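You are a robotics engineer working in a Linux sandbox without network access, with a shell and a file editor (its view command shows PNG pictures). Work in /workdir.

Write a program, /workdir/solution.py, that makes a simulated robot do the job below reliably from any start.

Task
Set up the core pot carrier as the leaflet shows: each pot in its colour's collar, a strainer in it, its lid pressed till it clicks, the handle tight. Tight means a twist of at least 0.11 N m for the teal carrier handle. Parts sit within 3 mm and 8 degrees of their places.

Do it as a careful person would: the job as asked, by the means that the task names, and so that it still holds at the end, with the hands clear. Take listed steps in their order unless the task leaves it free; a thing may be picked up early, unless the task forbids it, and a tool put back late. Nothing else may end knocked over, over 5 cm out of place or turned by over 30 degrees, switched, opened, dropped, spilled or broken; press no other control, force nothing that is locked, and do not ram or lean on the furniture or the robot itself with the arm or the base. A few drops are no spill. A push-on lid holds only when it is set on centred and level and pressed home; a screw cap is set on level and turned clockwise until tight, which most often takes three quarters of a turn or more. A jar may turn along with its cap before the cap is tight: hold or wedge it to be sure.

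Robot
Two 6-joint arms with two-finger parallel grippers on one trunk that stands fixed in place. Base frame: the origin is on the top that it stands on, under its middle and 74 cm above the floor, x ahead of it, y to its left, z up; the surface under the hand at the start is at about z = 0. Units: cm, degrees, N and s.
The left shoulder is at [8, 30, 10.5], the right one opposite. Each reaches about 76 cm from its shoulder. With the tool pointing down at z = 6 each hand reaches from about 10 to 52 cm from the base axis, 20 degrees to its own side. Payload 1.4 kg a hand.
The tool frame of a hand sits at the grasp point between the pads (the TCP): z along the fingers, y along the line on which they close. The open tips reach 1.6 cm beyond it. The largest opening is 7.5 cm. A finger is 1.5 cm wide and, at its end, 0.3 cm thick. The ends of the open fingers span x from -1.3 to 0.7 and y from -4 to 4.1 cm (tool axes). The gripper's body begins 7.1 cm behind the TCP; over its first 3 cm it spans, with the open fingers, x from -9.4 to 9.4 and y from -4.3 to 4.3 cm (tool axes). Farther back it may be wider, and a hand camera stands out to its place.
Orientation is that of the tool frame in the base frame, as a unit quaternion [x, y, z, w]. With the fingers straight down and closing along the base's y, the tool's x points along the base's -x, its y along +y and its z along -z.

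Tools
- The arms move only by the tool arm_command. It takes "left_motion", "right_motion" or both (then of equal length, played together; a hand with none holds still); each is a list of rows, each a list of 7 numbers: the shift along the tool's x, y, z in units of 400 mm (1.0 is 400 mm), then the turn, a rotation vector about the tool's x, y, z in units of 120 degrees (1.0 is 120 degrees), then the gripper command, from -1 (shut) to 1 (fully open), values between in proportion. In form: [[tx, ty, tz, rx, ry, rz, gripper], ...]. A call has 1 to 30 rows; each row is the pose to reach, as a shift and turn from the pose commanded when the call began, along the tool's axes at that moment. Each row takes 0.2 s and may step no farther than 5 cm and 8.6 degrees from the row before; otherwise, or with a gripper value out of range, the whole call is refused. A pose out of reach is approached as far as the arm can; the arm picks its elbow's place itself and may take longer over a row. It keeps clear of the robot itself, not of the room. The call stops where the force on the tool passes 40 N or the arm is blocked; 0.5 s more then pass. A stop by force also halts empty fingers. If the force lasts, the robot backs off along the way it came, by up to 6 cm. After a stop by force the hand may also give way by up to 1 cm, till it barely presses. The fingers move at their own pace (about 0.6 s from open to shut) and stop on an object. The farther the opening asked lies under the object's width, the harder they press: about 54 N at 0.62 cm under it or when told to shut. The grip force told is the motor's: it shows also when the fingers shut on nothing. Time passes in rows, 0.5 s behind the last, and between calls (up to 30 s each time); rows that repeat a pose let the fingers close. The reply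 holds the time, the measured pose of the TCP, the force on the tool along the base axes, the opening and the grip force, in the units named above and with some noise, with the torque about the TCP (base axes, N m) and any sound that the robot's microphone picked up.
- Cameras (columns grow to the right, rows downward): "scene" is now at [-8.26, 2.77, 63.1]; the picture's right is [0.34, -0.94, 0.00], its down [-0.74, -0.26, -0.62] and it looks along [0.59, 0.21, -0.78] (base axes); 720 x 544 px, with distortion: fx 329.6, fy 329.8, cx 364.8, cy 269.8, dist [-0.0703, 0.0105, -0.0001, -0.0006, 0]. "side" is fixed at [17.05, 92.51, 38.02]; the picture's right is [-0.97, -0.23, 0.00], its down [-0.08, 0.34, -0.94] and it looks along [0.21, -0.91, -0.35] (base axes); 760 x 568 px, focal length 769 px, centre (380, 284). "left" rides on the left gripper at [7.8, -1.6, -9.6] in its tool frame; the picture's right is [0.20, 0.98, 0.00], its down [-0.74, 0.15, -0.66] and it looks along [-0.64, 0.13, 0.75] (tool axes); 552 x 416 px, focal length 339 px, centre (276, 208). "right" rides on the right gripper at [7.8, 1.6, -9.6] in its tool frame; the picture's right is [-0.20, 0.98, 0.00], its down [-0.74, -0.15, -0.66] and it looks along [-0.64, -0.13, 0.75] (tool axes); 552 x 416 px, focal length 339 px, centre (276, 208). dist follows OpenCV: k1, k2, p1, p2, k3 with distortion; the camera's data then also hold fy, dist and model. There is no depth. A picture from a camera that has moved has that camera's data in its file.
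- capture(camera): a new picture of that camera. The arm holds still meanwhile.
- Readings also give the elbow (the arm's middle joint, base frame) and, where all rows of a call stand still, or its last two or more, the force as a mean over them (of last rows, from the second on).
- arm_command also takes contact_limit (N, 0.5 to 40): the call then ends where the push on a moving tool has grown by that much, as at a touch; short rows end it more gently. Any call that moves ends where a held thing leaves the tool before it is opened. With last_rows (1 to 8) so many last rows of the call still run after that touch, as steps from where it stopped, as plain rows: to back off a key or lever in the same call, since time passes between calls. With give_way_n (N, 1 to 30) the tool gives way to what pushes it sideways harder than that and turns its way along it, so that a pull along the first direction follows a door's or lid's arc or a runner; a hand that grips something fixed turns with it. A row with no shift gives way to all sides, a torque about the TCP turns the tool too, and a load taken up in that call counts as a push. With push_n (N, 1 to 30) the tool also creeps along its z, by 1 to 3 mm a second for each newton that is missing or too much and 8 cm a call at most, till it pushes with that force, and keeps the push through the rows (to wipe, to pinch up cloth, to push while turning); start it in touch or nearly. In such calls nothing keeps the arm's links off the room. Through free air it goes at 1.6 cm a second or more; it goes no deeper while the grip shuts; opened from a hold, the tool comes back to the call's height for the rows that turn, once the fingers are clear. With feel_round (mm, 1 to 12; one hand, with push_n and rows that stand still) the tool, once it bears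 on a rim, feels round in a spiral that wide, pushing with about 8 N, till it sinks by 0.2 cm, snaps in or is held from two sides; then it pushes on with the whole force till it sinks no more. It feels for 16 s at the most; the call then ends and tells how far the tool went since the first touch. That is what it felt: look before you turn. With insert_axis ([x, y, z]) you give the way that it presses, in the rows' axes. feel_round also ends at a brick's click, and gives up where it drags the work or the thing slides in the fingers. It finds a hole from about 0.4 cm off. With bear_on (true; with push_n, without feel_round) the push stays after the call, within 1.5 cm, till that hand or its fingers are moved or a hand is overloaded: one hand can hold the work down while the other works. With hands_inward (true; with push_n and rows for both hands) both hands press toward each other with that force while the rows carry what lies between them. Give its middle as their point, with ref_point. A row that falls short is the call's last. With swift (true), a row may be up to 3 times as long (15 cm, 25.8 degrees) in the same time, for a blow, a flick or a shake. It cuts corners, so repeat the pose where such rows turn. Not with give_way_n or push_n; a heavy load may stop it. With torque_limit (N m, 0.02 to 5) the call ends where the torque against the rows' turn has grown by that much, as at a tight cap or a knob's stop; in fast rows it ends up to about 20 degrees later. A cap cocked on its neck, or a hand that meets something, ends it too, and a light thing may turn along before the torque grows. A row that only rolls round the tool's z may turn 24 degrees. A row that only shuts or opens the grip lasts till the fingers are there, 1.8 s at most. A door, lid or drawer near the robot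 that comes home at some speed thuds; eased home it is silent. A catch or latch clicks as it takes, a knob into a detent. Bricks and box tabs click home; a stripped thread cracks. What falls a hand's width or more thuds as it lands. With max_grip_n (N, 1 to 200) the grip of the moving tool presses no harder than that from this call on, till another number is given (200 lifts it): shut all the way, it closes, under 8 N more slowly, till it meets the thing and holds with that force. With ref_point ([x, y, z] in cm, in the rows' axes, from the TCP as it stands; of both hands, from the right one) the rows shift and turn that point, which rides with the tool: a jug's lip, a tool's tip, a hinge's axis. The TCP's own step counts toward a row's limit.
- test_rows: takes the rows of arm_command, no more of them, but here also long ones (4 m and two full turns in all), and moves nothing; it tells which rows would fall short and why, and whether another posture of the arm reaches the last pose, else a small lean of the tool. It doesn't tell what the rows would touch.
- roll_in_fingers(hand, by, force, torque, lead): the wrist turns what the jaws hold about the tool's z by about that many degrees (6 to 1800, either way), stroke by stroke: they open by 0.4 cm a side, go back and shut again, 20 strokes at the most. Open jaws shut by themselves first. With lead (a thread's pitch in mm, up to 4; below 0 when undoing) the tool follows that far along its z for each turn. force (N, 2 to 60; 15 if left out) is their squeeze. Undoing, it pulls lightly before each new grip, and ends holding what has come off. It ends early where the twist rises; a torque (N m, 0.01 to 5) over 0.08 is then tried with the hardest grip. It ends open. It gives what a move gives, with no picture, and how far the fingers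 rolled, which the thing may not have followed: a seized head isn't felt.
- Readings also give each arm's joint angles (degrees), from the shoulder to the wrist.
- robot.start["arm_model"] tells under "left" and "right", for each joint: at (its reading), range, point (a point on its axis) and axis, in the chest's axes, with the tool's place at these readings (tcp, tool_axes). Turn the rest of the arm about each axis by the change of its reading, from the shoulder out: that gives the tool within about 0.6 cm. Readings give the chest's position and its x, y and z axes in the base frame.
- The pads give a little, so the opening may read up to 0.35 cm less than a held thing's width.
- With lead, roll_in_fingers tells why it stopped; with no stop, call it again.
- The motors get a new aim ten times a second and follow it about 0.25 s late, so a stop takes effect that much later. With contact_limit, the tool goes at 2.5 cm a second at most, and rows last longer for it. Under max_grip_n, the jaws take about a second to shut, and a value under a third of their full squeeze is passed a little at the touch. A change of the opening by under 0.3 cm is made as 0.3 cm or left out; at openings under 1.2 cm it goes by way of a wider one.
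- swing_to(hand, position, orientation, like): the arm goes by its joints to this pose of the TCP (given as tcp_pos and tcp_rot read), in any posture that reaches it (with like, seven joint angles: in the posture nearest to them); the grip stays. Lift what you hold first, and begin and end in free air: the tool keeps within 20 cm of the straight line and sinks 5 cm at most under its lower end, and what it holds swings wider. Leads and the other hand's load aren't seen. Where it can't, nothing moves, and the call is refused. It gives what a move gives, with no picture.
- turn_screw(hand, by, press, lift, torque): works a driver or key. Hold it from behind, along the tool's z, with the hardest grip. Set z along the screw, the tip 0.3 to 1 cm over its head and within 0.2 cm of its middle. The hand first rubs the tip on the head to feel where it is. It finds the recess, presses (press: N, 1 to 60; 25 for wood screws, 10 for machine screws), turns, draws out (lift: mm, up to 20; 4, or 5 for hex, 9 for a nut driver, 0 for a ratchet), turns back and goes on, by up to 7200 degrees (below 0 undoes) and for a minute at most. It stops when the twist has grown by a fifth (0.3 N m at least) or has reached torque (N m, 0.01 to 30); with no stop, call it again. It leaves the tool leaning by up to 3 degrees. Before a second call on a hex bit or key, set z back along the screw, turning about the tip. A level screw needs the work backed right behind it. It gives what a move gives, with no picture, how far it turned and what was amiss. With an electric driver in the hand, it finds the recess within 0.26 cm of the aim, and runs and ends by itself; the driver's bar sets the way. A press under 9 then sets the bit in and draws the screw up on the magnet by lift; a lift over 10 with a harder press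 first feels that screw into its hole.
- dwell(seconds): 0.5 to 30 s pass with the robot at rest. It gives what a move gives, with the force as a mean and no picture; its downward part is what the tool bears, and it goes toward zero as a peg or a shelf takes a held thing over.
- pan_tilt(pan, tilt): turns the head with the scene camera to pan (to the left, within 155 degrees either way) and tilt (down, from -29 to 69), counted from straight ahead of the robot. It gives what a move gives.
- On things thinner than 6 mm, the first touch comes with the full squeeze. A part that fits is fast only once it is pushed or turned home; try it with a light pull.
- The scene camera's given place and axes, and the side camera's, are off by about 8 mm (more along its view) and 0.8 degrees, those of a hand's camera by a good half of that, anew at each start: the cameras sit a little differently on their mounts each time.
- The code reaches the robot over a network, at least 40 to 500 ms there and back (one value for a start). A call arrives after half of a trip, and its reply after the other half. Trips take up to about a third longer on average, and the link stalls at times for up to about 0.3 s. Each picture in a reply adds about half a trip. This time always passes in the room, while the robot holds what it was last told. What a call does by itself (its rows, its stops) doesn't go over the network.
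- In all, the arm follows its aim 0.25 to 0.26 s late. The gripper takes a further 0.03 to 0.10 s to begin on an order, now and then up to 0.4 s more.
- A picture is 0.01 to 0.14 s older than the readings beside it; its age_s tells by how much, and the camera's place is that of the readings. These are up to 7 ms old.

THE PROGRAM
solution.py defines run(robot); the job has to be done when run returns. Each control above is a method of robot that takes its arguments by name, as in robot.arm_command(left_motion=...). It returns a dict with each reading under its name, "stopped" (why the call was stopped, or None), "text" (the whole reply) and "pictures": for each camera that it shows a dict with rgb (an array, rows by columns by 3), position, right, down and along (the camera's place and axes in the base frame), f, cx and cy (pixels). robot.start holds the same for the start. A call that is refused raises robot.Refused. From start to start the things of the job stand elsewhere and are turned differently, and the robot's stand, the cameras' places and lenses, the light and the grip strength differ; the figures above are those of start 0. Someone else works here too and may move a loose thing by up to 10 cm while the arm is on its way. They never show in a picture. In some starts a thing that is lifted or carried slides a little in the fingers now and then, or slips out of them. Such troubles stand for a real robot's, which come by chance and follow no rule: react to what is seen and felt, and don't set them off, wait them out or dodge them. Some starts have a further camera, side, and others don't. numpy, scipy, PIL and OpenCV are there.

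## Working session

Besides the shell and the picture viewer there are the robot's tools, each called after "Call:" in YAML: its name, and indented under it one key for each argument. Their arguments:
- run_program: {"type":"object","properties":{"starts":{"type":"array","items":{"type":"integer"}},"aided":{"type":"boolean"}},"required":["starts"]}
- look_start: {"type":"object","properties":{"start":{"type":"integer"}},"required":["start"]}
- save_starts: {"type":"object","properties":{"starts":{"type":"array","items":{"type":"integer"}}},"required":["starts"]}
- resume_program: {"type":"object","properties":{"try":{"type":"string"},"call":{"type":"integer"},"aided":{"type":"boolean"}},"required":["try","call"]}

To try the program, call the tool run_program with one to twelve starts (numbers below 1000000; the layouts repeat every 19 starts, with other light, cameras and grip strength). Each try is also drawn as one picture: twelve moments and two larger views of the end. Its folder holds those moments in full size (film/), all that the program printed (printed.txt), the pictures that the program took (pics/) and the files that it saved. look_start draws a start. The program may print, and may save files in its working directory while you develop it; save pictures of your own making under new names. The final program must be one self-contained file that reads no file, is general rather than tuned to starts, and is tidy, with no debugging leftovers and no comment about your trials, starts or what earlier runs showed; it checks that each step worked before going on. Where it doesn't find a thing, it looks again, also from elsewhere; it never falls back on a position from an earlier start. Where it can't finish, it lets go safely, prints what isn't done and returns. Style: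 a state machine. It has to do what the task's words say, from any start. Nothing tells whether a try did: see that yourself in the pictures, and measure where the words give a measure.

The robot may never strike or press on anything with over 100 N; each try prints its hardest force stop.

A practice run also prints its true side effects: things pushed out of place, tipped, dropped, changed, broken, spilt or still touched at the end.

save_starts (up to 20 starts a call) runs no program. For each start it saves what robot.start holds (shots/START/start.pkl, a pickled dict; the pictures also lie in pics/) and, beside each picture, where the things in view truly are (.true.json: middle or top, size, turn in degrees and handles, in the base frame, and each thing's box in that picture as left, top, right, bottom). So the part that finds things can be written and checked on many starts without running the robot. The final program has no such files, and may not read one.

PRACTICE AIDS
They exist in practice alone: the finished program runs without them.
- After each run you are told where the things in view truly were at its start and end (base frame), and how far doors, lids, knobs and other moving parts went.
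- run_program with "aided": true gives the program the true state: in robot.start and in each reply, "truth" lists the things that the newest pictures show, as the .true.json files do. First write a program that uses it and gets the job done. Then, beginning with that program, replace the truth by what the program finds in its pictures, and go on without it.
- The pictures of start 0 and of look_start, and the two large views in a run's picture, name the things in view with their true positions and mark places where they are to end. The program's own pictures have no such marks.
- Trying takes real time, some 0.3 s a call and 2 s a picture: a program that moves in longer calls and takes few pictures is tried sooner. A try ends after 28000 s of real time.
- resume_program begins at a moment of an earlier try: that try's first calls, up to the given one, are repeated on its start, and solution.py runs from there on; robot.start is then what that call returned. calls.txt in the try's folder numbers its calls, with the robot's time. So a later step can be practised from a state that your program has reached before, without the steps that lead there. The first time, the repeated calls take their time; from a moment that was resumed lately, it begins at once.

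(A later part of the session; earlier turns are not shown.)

View /workdir/runs/002_start15/pics/000_side.png

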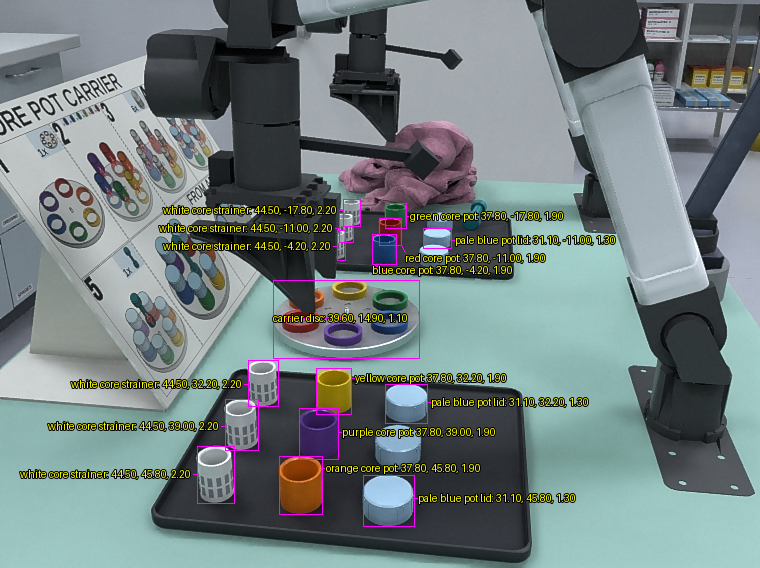

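```bash
cd /workdir; ls -R runs/003_start0 | head -70; cat runs/003_start0/calls.txt; head -5 runs/003_start0/printed.txt; python3 -c "
import cv2, numpy as np, glob
fs=sorted(glob.glob('runs/003_start0/pics/*_left.png'))+sorted(glob.glob('runs/003_start0/pics/*_right.png'))
print(fs)
fs=[f for f in fs if '000_' not in f]
ims=[cv2.imread(f) for f in fs]
while len(ims)<12: ims.append(ims[0]*0)
cv2.imwrite('tmp/a.png',np.vstack([np.hstack(ims[3*k:3*k+3]) for k in range(2)]))
cv2.imwrite('tmp/b.png',np.vstack([np.hstack(ims[6+2*k:8+2*k]) for k in range(2)]))
"
```

```text
runs/003_start0:
calls.txt
film
film.png
log.pkl
pics
printed.txt
solution.py

runs/003_start0/film:
00_0s.png
01_0s.png
02_6s.png
03_6s.png
04_12s.png
05_12s.png
06_20s.png
07_20s.png
08_24s.png
09_24s.png
10_25s.png
11_25s.png

runs/003_start0/pics:
000_left.json
000_left.png
000_right.json
000_right.png
000_scene.json
000_scene.png
000_side.json
000_side.png
002_left.json
002_left.png
004_left.json
004_left.png
007_left.json
007_left.png
009_left.json
009_left.png
011_left.json
011_left.png
014_left.json
014_left.png
016_right.json
016_right.png
018_right.json
018_right.png
021_right.json
021_right.png
023_right.json
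023_right.png
024_scene.json
024_scene.png
025_side.json
025_side.png
1 2.1 s arm_command
2 2.3 s capture
3 3.8 s arm_command
4 4.0 s capture
5 5.5 s arm_command
6 5.8 s capture
7 7.5 s arm_command
8 7.7 s capture
9 10.2 s arm_command
10 10.4 s capture
11 12.0 s arm_command
12 12.2 s capture
13 14.3 s arm_command
14 14.5 s capture
15 16.6 s arm_command
16 16.8 s capture
17 19.5 s arm_command
18 19.8 s capture
19 23.8 s arm_command
20 24.1 s capture
21 24.4 s capture
22 24.8 s capture
['Refused', 'start']
go [36 14 14] -> [36.06, 14.09, 14.19] [0.175, 0.985, -0.003, 0.002] [-1.4, 1.0, -0.5] None [] 26.92
time_s: 2.1
left_tcp_pos: [36.06, 14.09, 14.19]
left_tcp_rot: [0.175, 0.985, -0.003, 0.002]
['runs/003_start0/pics/000_left.png', 'runs/003_start0/pics/002_left.png', 'runs/003_start0/pics/004_left.png', 'runs/003_start0/pics/007_left.png', 'runs/003_start0/pics/009_left.png', 'runs/003_start0/pics/011_left.png', 'runs/003_start0/pics/014_left.png', 'runs/003_start0/pics/000_right.png', 'runs/003_start0/pics/016_right.png', 'runs/003_start0/pics/018_right.png', 'runs/003_start0/pics/021_right.png', 'runs/003_start0/pics/023_right.png']
```

View /workdir/tmp/a.png

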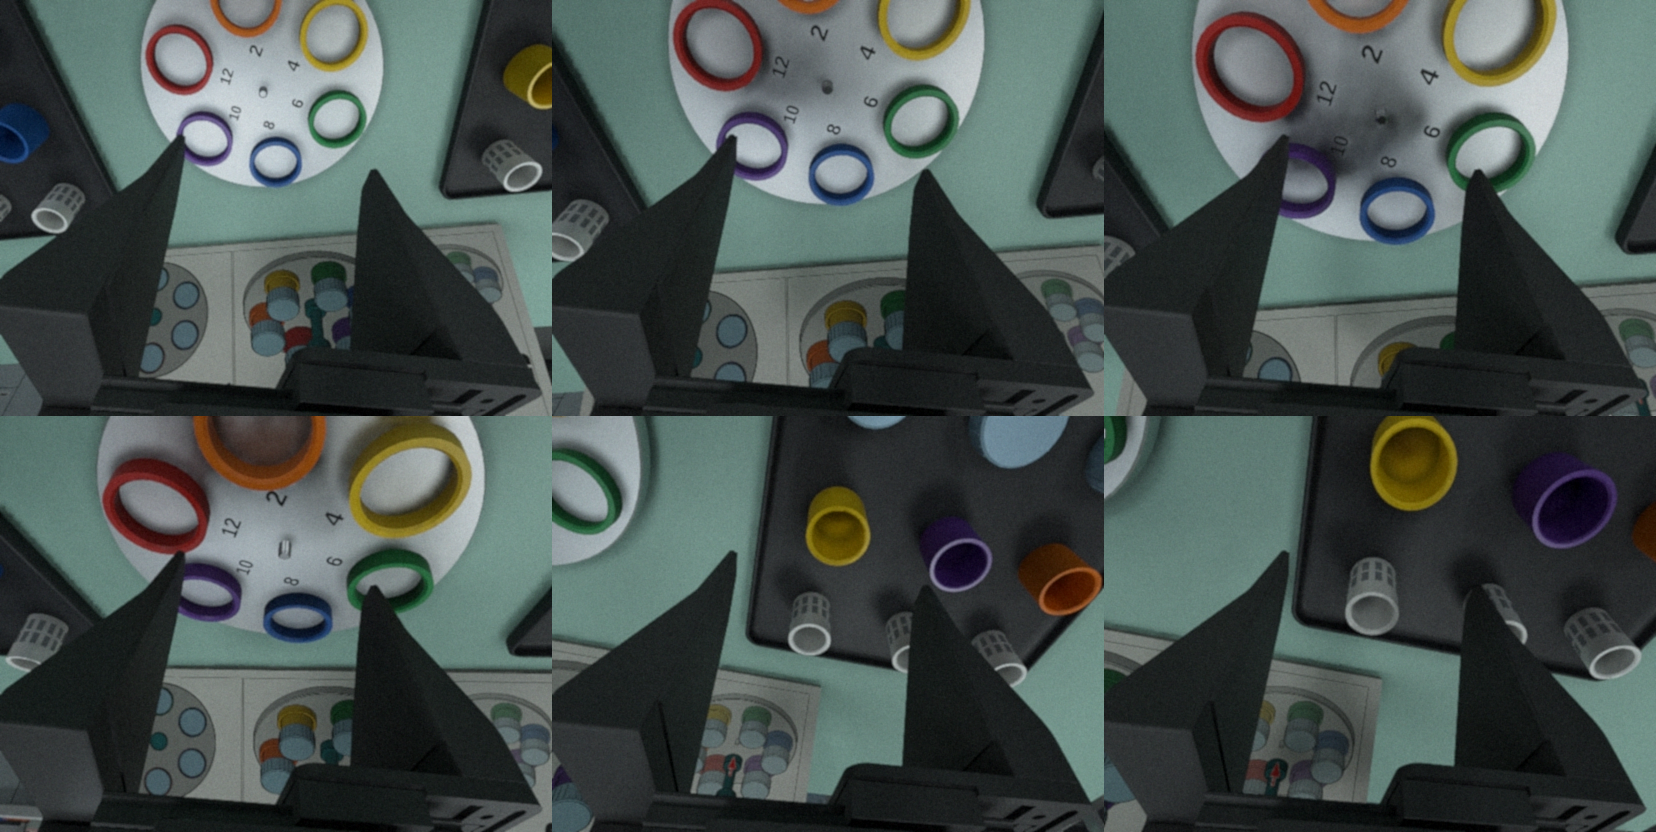

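View /workdir/tmp/b.png

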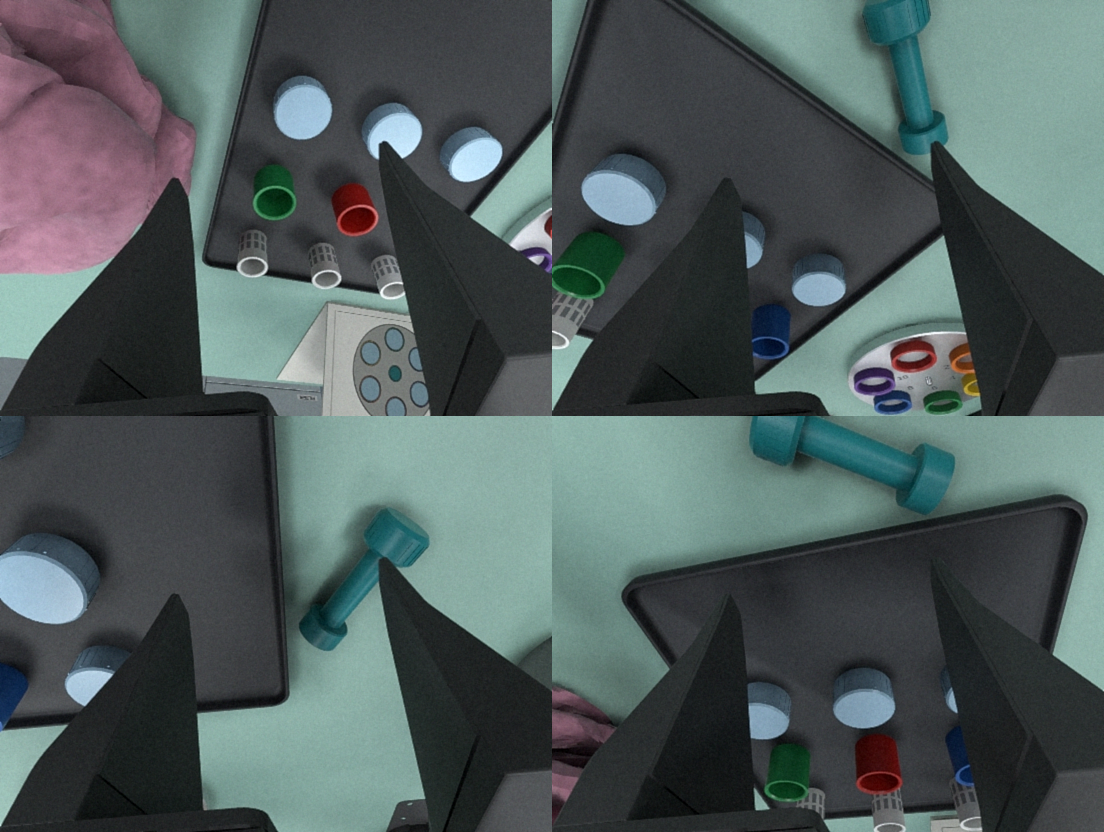

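```bash
cd /workdir; python3 -c "
import cv2, numpy as np
def z(f,x0,y0,x1,y1,s,g=1.0):
    im=cv2.imread('runs/003_start0/pics/'+f)[y0:y1,x0:x1]
    im=(255*(im/255.)**g).astype(np.uint8)
    return cv2.resize(im,None,fx=s,fy=s,interpolation=cv2.INTER_CUBIC)
a=z('009_left.png',90,0,490,230,3,0.7)
b=z('021_right.png',280,70,480,250,3,0.7); c=z('014_left.png',215,0,415,180+0,3,0.6)
cv2.imwrite('tmp/a.png',np.vstack([a,np.hstack([b,c])]))
"
```

```text
(no output)
```

View /workdir/tmp/a.png

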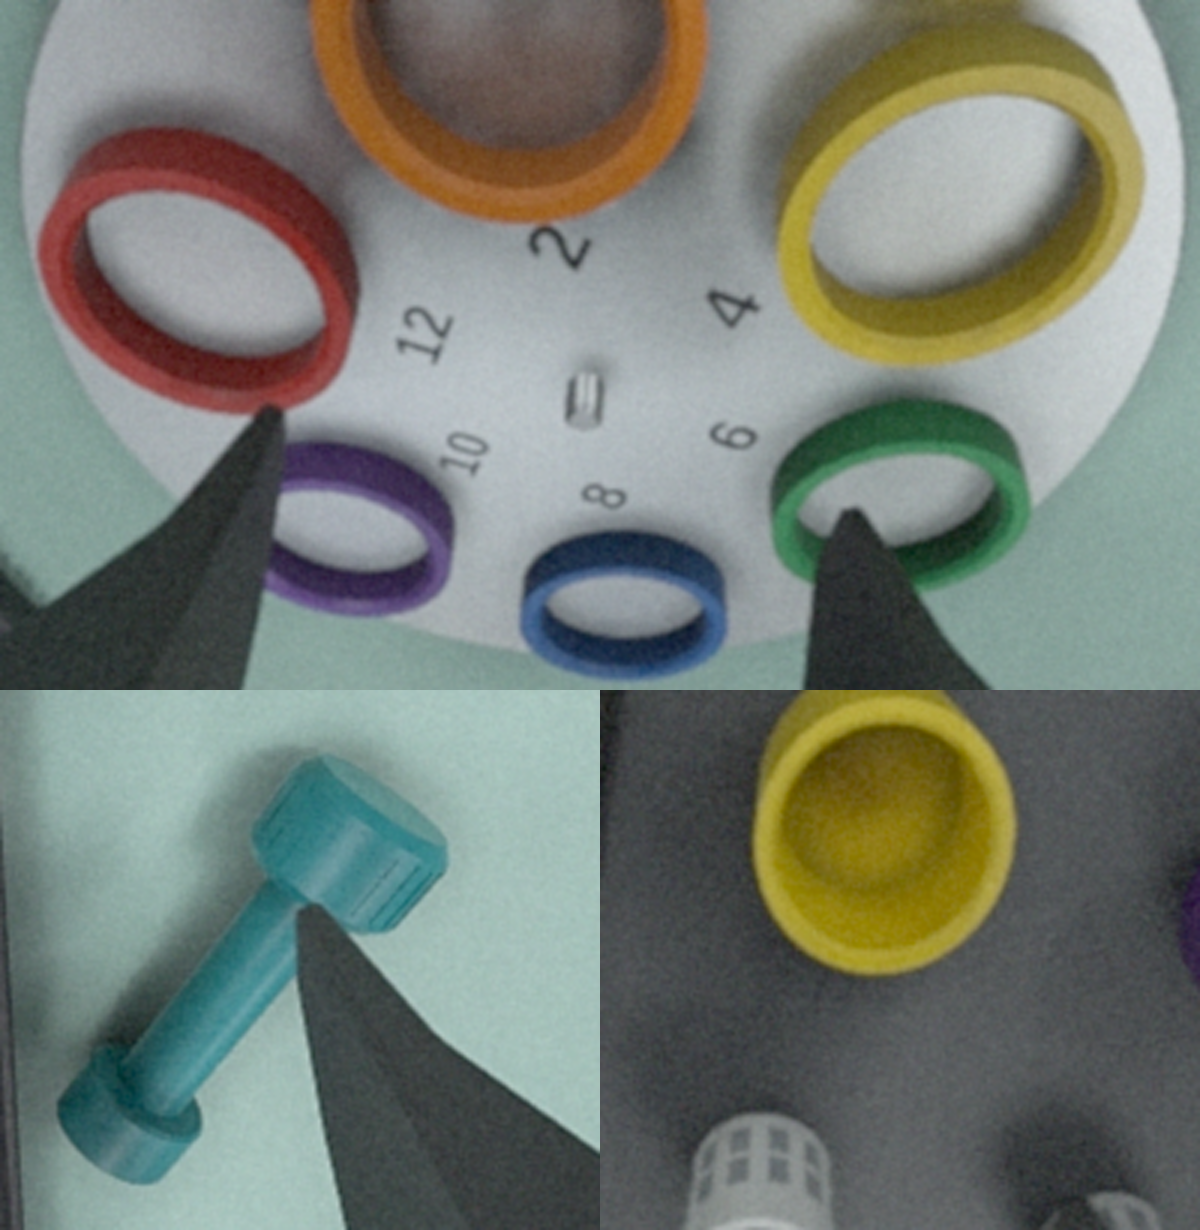

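```bash
cd /workdir; mkdir -p dev; cat > dev/base.py <<'EOF'
import numpy as np, cv2, pickle, json
from scipy.spatial.transform import Rotation as Rot
from scipy.optimize import least_squares
from scipy.ndimage import map_coordinates
np.set_printoptions(precision=3,suppress=True,linewidth=170)
def camRT(p):
    R=np.array([p['right'],p['down'],p['along']],float).T
    u,s,vt=np.linalg.svd(R); return u@vt, np.array(p['position'],float)
def proj(p,R,t,X):
    c=(np.asarray(X)-t)@R
    x=c[...,0]/c[...,2]; y=c[...,1]/c[...,2]
    if 'dist' in p:
        k1,k2,p1,p2,k3=p['dist']; r2=x*x+y*y; s=1+r2*(k1+r2*(k2+r2*k3))
        x,y=x*s+2*p1*x*y+p2*(r2+2*x*x), y*s+p1*(r2+2*y*y)+2*p2*x*y
    return np.stack([p['f']*x+p['cx'],p.get('fy',p['f'])*y+p['cy']],-1)
def circ(c,r,z,n=48,a0=0):
    a=a0+np.arange(n)*2*np.pi/n
    return np.stack([c[0]+r*np.cos(a),c[1]+r*np.sin(a),np.full(n,z)],1)
def show(rgb,pts,f,s=2,g=0.75,crop=None):
    im=(255*(rgb[...,::-1]/255.)**g).astype(np.uint8)
    im=cv2.resize(im,None,fx=s,fy=s,interpolation=cv2.INTER_CUBIC)
    cols=[(0,0,255),(0,255,0),(255,0,0),(0,255,255),(255,0,255),(255,255,0)]
    for k,P in enumerate(pts):
        for u,v in np.asarray(P).reshape(-1,2):
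            if abs(u)<5000 and abs(v)<5000: cv2.circle(im,(int(round((u+.5)*s-.5)),int(round((v+.5)*s-.5))),1,cols[k%6],-1)
    if crop: im=im[crop[1]*s:crop[3]*s,crop[0]*s:crop[2]*s]
    if f: cv2.imwrite(f,im)
    return im
EOF
cat > dev/geo1.py <<'EOF'
from base import *
LOG=pickle.load(open('../runs/003_start0/log.pkl','rb'))
caps=[(LOG[i-1][4],LOG[i][4]['pictures']) for i in range(len(LOG)) if LOG[i][0]=='cap']
pics=[c[1]['left'] for c in caps[:4]]
# rough ring centres (top circle), order red, orange, yellow, green, blue, purple
init=[{0:(179,62),2:(335,37),3:(337,121),4:(276,164),5:(205,141)},
      {0:(717-552,48),3:(921-552,124),4:(841-552,179),5:(751-552,150),2:(925-552,13)},
      {0:(1250-1104,72),3:(1493-1104,158),4:(1397-1104,215),5:(1296-1104,186),2:(1501-1104,33)},
      {0:(155,97),2:(411,71),3:(391,172),4:(298,208),5:(205,182)}]
C=np.array([36.9,13.8])
def ringc(k,rc,yaw): 
    a=np.radians(yaw+60*k); return C+rc*np.array([np.cos(a),np.sin(a)])
YAW=243.
poses=[]
for p,ini in zip(pics,init):
    R0,t0=camRT(p)
    def res(x):
        R=Rot.from_rotvec(x[:3]).as_matrix()@R0
        return np.concatenate([proj(p,R,t0+x[3:],np.r_[ringc(k,5.8,YAW+0)if False else ringc(-k,5.8,YAW),2.2])-uv for k,uv in ini.items()])
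    s=least_squares(res,np.zeros(6)); print(np.degrees(s.x[:3]),s.x[3:],np.abs(s.fun).max()); poses.append(s.x)
def model(g,R,t):
    rc,ro,ri,zb,rd=g
    out=[]
    for k in range(6):
        c=ringc(-k,rc,YAW); n=60
        top_o=circ(c,ro,2.2,n); top_i=circ(c,ri,2.2,n); bot_o=circ(c,ro,zb,n); bot_i=circ(c,ri,zb,n)
        nrm=(circ((0,0),1,0,n))
        out.append((c,top_o,top_i,bot_o,bot_i,nrm))
    return out
def pts(g,R,t,sel=None):
    P=[];T=[];V=[]
    for c,to,ti,bo,bi,nrm in model(g,R,t):
        tan=np.stack([-nrm[:,1],nrm[:,0],nrm[:,2]],1)
        fo=np.sum((t-to)*nrm,1)/np.linalg.norm(t-to,axis=1); fi=np.sum((t-ti)*nrm,1)/np.linalg.norm(t-ti,axis=1)
        P+= [to,bo,ti,bi]; T+=[tan]*4; V+=[fo<-0.05,fo>0.05,fi>0.25,fi<-0.25]
    d=circ(C,g[4],g[3],120); nr=circ((0,0),1,0,120)
    P.append(d);T.append(np.stack([-nr[:,1],nr[:,0],nr[:,2]],1));V.append(np.ones(120,bool))
    return np.vstack(P),np.vstack(T),np.concatenate(V)
g=np.array([5.8,2.05,1.7,1.3,8.2])
def pose(p,x):
    R0,t0=camRT(p); return Rot.from_rotvec(x[:3]).as_matrix()@R0,t0+x[3:]
for it,rng in enumerate([6,5,4,3,2,2,2]):
    obs=[]
    for p,x in zip(pics,poses):
        R,t=pose(p,x); P,T,V=pts(g,R,t)
        uv=proj(p,R,t,P); tt=proj(p,R,t,P+0.01*T)-uv; tt/=np.linalg.norm(tt,axis=1,keepdims=True); nn=np.stack([-tt[:,1],tt[:,0]],1)
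        V&=(uv[:,0]>8)&(uv[:,0]<544)&(uv[:,1]>8)&(uv[:,1]<408)
        s=np.arange(-rng-1,rng+1.01,0.5); q=uv[:,None]+s[None,:,None]*nn[:,None]
        im=cv2.GaussianBlur(p['rgb'].astype(np.float32),(0,0),0.8)
        pr=np.stack([map_coordinates(im[...,c],[q[...,1],q[...,0]],order=1,mode='nearest') for c in range(3)],-1)
        gr=np.linalg.norm(pr[:,4:]-pr[:,:-4],axis=2); j=gr.argmax(1); ok=(j>0)&(j<gr.shape[1]-1); j=np.clip(j,1,gr.shape[1]-2); i=np.arange(len(j))
        a,b,c=gr[i,j-1],gr[i,j],gr[i,j+1]; off=s[j+2]+0.25*(a-c)/(a-2*b+c-1e-9)
        V&=ok&(b>14)
        obs.append((V,uv+off[:,None]*nn,nn))
    def res(z):
        out=[]
        for n,(p,(V,e,nn)) in enumerate(zip(pics,obs)):
            R,t=pose(p,z[4+6*n:10+6*n]); P,_,_=pts(np.r_[z[:4],8.2],R,t)
            out.append(np.sum((proj(p,R,t,P)-e)*nn,1)[V])
        return np.concatenate(out)
    s=least_squares(res,np.r_[g[:4],np.concatenate(poses)],loss='cauchy',f_scale=0.5)
    g[:4]=s.x[:4]; poses=list(s.x[4:].reshape(-1,6)); print(g,np.median(np.abs(s.fun)),len(s.fun))
for p,x,c in zip(pics,poses,caps): print(np.degrees(x[:3]),x[3:],c[0]['left_joint angles'])
ims=[]
for p,x,o in zip(pics,poses,obs):
    R,t=pose(p,x); P,T,V=pts(g,R,t); ims.append(show(p['rgb'],[proj(p,R,t,P[V])],None,2,crop=(76,0,476,260)))
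cv2.imwrite('../tmp/a.png',np.vstack([np.hstack(ims[:2]),np.hstack(ims[2:])]))
EOF
cd dev; python3 geo1.py
```

```text
[2.334 0.471 3.309] [-0.406 -0.515  1.28 ] 0.4629008057417252
[3.326 0.914 3.479] [-0.074 -0.747  1.164] 0.9873272955400267
[1.452 0.334 3.132] [-0.121 -0.172  0.96 ] 1.249108797975481
[0.977 3.007 2.518] [0.124 0.144 0.966] 1.8748070422927299
[5.66  2.05  1.712 1.319 8.2  ] 0.23979503333961036 1950
[5.659 2.053 1.711 1.313 8.2  ] 0.23381855926492723 1993
[5.658 2.053 1.71  1.312 8.2  ] 0.2236449528654546 1971
[5.658 2.054 1.707 1.314 8.2  ] 0.22442478496221385 1990
[5.658 2.054 1.705 1.315 8.2  ] 0.22102090453078932 1999
[5.657 2.054 1.705 1.315 8.2  ] 0.22155464800709546 2000
[5.657 2.054 1.705 1.315 8.2  ] 0.22236331720596902 2000
[1.732 2.104 2.95 ] [ 0.452 -0.165  0.924] [26.9, 25.4, 0.0, 69.5, 84.8, 89.7, 6.7]
[1.68  2.157 2.951] [ 0.432 -0.128  0.911] [26.9, 30.1, 0.0, 73.9, 75.7, 89.7, 6.7]
[1.709 2.067 2.973] [ 0.448 -0.15   0.841] [27.0, 30.7, 0.0, 80.9, 68.2, 89.7, 6.8]
[1.042 2.652 2.86 ] [0.081 0.111 0.633] [29.7, 9.4, 0.0, 109.4, 42.0, 93.0, 9.2]
```

View /workdir/tmp/a.png

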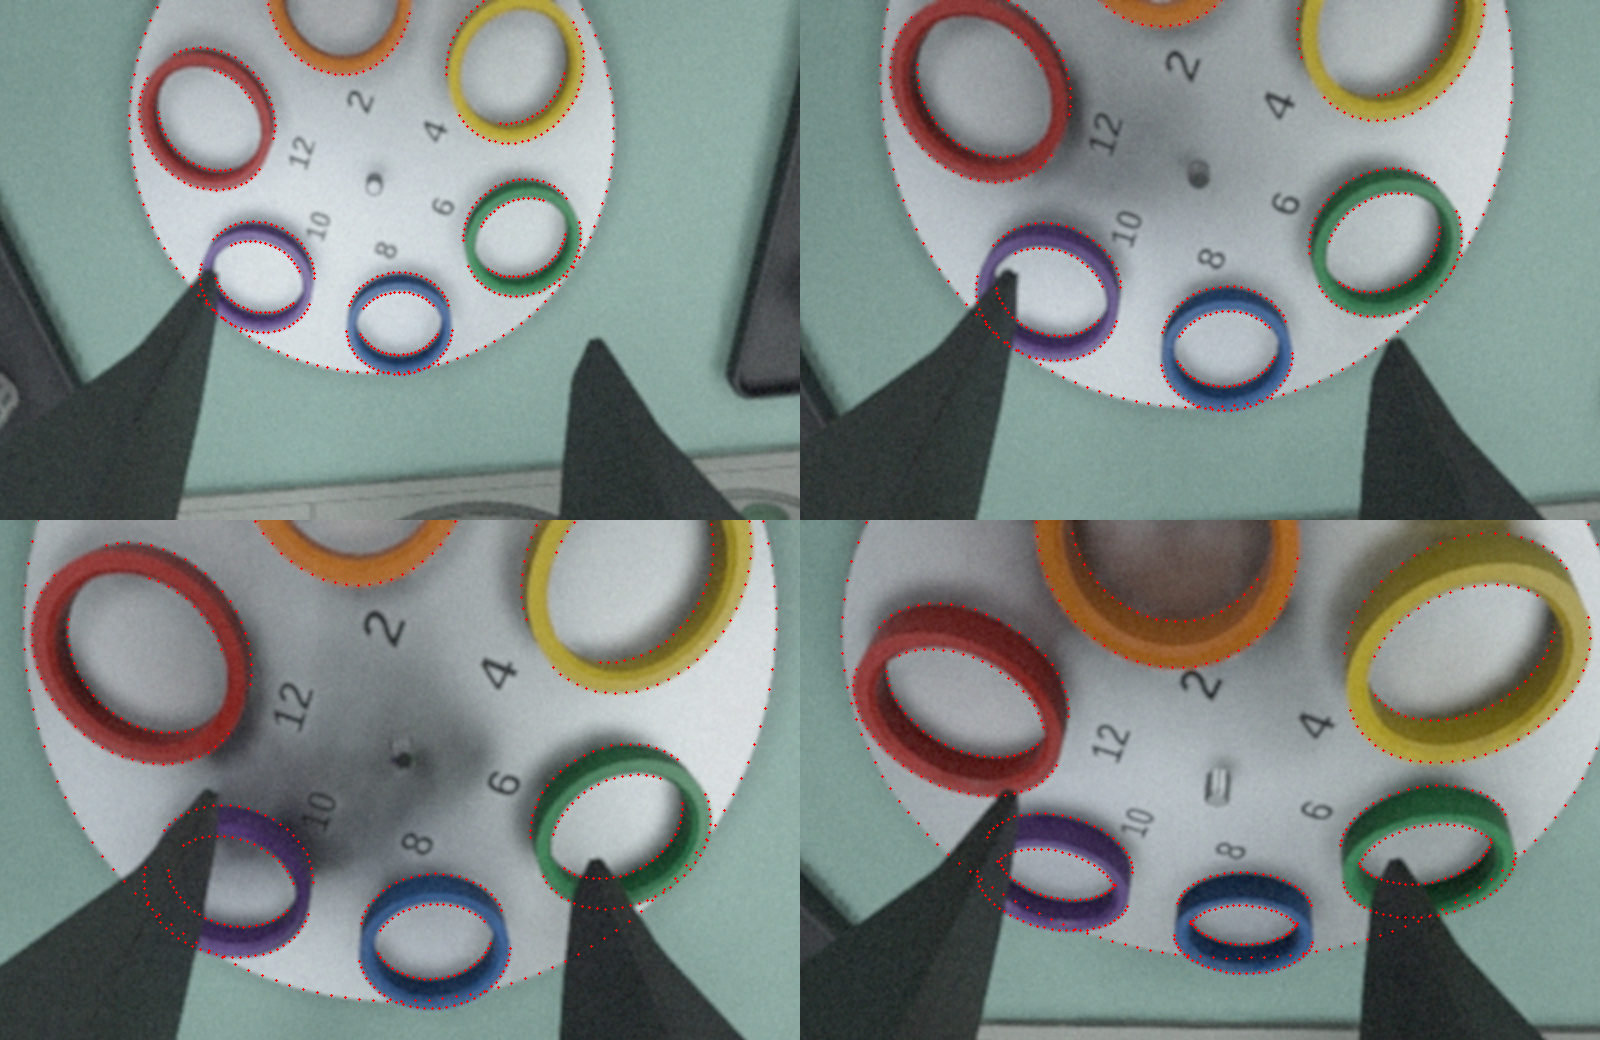

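```bash
cd /workdir; cat > dev/exp_head.py <<'EOF'
import numpy as np, pickle, time
from scipy.spatial.transform import Rotation as Rot, Slerp
LOG=[]
def down(yaw,lean=0):
    return Rot.from_euler('z',yaw,degrees=True)*Rot.from_euler('y',180-lean,degrees=True)
class Arm:
    def __init__(s, robot, side):
        s.r=robot; s.side=side; s.rd=robot.start; s.base=np.array([6,30 if side=='left' else -30,0.])
        s.p=np.array(robot.start[side+'_tcp_pos'],float); s.R=Rot.from_quat(robot.start[side+'_tcp_rot']); s.g=1.0
    def az(s,p): return np.degrees(np.arctan2(p[1]-s.base[1],p[0]-s.base[0]))
    def pol(s,az,r,z): return s.base+[r*np.cos(np.radians(az)),r*np.sin(np.radians(az)),z]
    def go(s,p,R=None,g=None,step=4.0,hold=1,arc=False,**kw):
        R=s.R if R is None else R; g=s.g if g is None else g; p=np.array(p,float)
        rv=(s.R.inv()*R).as_rotvec()
        a0,a1=s.az(s.p),s.az(p); r0,r1=np.linalg.norm((s.p-s.base)[:2]),np.linalg.norm((p-s.base)[:2])
        dist=np.linalg.norm(p-s.p) if not arc else np.linalg.norm([max(r0,r1)*np.radians(a1-a0),r1-r0,p[2]-s.p[2]])
        n=int(max(1,np.ceil(dist/step),np.ceil(np.degrees(np.linalg.norm(rv))/8)))
        rows=[]
        for k in list(range(1,n+1))+[n]*hold:
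            u=k/n; q=s.pol(a0+u*(a1-a0),r0+u*(r1-r0),s.p[2]+u*(p[2]-s.p[2])) if arc else s.p+u*(p-s.p)
            rows.append(list(s.R.inv().apply(q-s.p)/40)+list(np.degrees(rv)*u/120)+[g])
        t=time.time()
        rd=s.r.arm_command(**{s.side+'_motion':rows},**kw)
        s.p=p; s.R=R; s.g=g; s.rd=rd
        print(s.side,'go',np.round(p,2),'err',np.round(rd[s.side+'_tcp_pos']-p,2),np.round(np.degrees((Rot.from_quat(rd[s.side+'_tcp_rot'])*R.inv()).as_rotvec()),1),rd[s.side+'_ft_force'],rd['stopped'],rd['time_s'],round(time.time()-t,2))
        LOG.append(('go',s.side,s.p.copy(),s.R.as_quat(),rd))
        return rd
    def cap(s,cam=None,tag=''):
        rd=s.r.capture(camera=cam or s.side); LOG.append(('cap',s.side,tag,s.rd,rd)); return rd
EOF
cat dev/exp_head.py > solution.py; cat >> solution.py <<'EOF'
def run(robot):
    t0=time.time()
    L=Arm(robot,'left'); R=Arm(robot,'right')
    tr=robot.start['truth']; tr=tr['things'] if isinstance(tr,dict) else tr
    D=np.array([t['centre'] for t in tr if 'disc' in t['name']][0]); D[2]=0
    LOG.append(('start',robot.start))
    for A,sg in ((L,1),(R,-1)):
        a=A.az(A.p); A.go(A.pol(a,26,21),down(a,25),arc=True)
        A.go(A.pol(sg*80,22,21),down(sg*80,25),arc=True)
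    for pan in (0,-25,25):
        rd=robot.pan_tilt(pan=pan,tilt=58); print(list(rd['pictures'])); R.cap('scene','survey')
    robot.pan_tilt(pan=0,tilt=58)
    A,B=(L,R) if D[1]>5 else (R,L)
    az=A.az(D); rD=np.linalg.norm((D-A.base)[:2])
    A.go(A.pol(az,24,20),down(az,20),arc=True); A.cap(tag='disc')
    for dr,dt,z,yaw,lean in [(-2,0,13,0,5),(0,0,8,0,0),(0,3,8,0,0),(0,0,8,0,0),(0,-3,8,0,0),(0,0,8,0,0),(0,0,6,0,0),(0,0,8,0,0),
            (-4,0,8,0,15),(-2,0,9,0,30),(-2,0,9,40,15),(0,0,9,80,15),(0,0,9,80,0),(0,0,9,40,0),(-2,0,9,-40,15),(0,0,9,-80,15),(0,0,9,-80,0),(-8,0,12,0,10)]:
        p=A.pol(az,rD+dr,z)+dt*np.array([-np.sin(np.radians(az)),np.cos(np.radians(az)),0])
        A.go(p,down(az+yaw,lean)); A.cap(tag='disc')
    for g in (0.4,0.0,-0.4,-1,1):
        A.go(A.p,g=g,hold=3); A.cap(tag='finger')
    for X in (A,B):
        pot=[np.array(t['centre']) for t in tr if ('purple' if X is L else 'red') in t['name']][0]
        a=X.az(pot); r=np.linalg.norm((pot-X.base)[:2])
        if X is B:
            sg=1 if A is L else -1
            A.go(A.pol(A.az(A.p),24,20),down(A.az(A.p),20),arc=True); A.go(A.pol(sg*60,22,21),down(sg*60,25),arc=True)
            a2=X.az(D); r2=np.linalg.norm((D-X.base)[:2])
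            X.go(X.pol(a2,24,20),down(a2,20),arc=True)
            X.go(X.pol(a2,min(r2-8,42),15),down(a2,15),arc=True); X.cap(tag='disc')
        X.go(X.pol(a,min(r-3,40),14),down(a,12),arc=True); X.cap(tag='tray')
        X.go(X.pol(a,min(r-1,45),8),down(a,12),arc=True); X.cap(tag='tray')
        X.go(X.pol(a,min(r-3,40),14),down(a,12),arc=True)
    pickle.dump(LOG,open('log.pkl','wb'))
    print('real',time.time()-t0)
EOF
```

```text
(no output)
```

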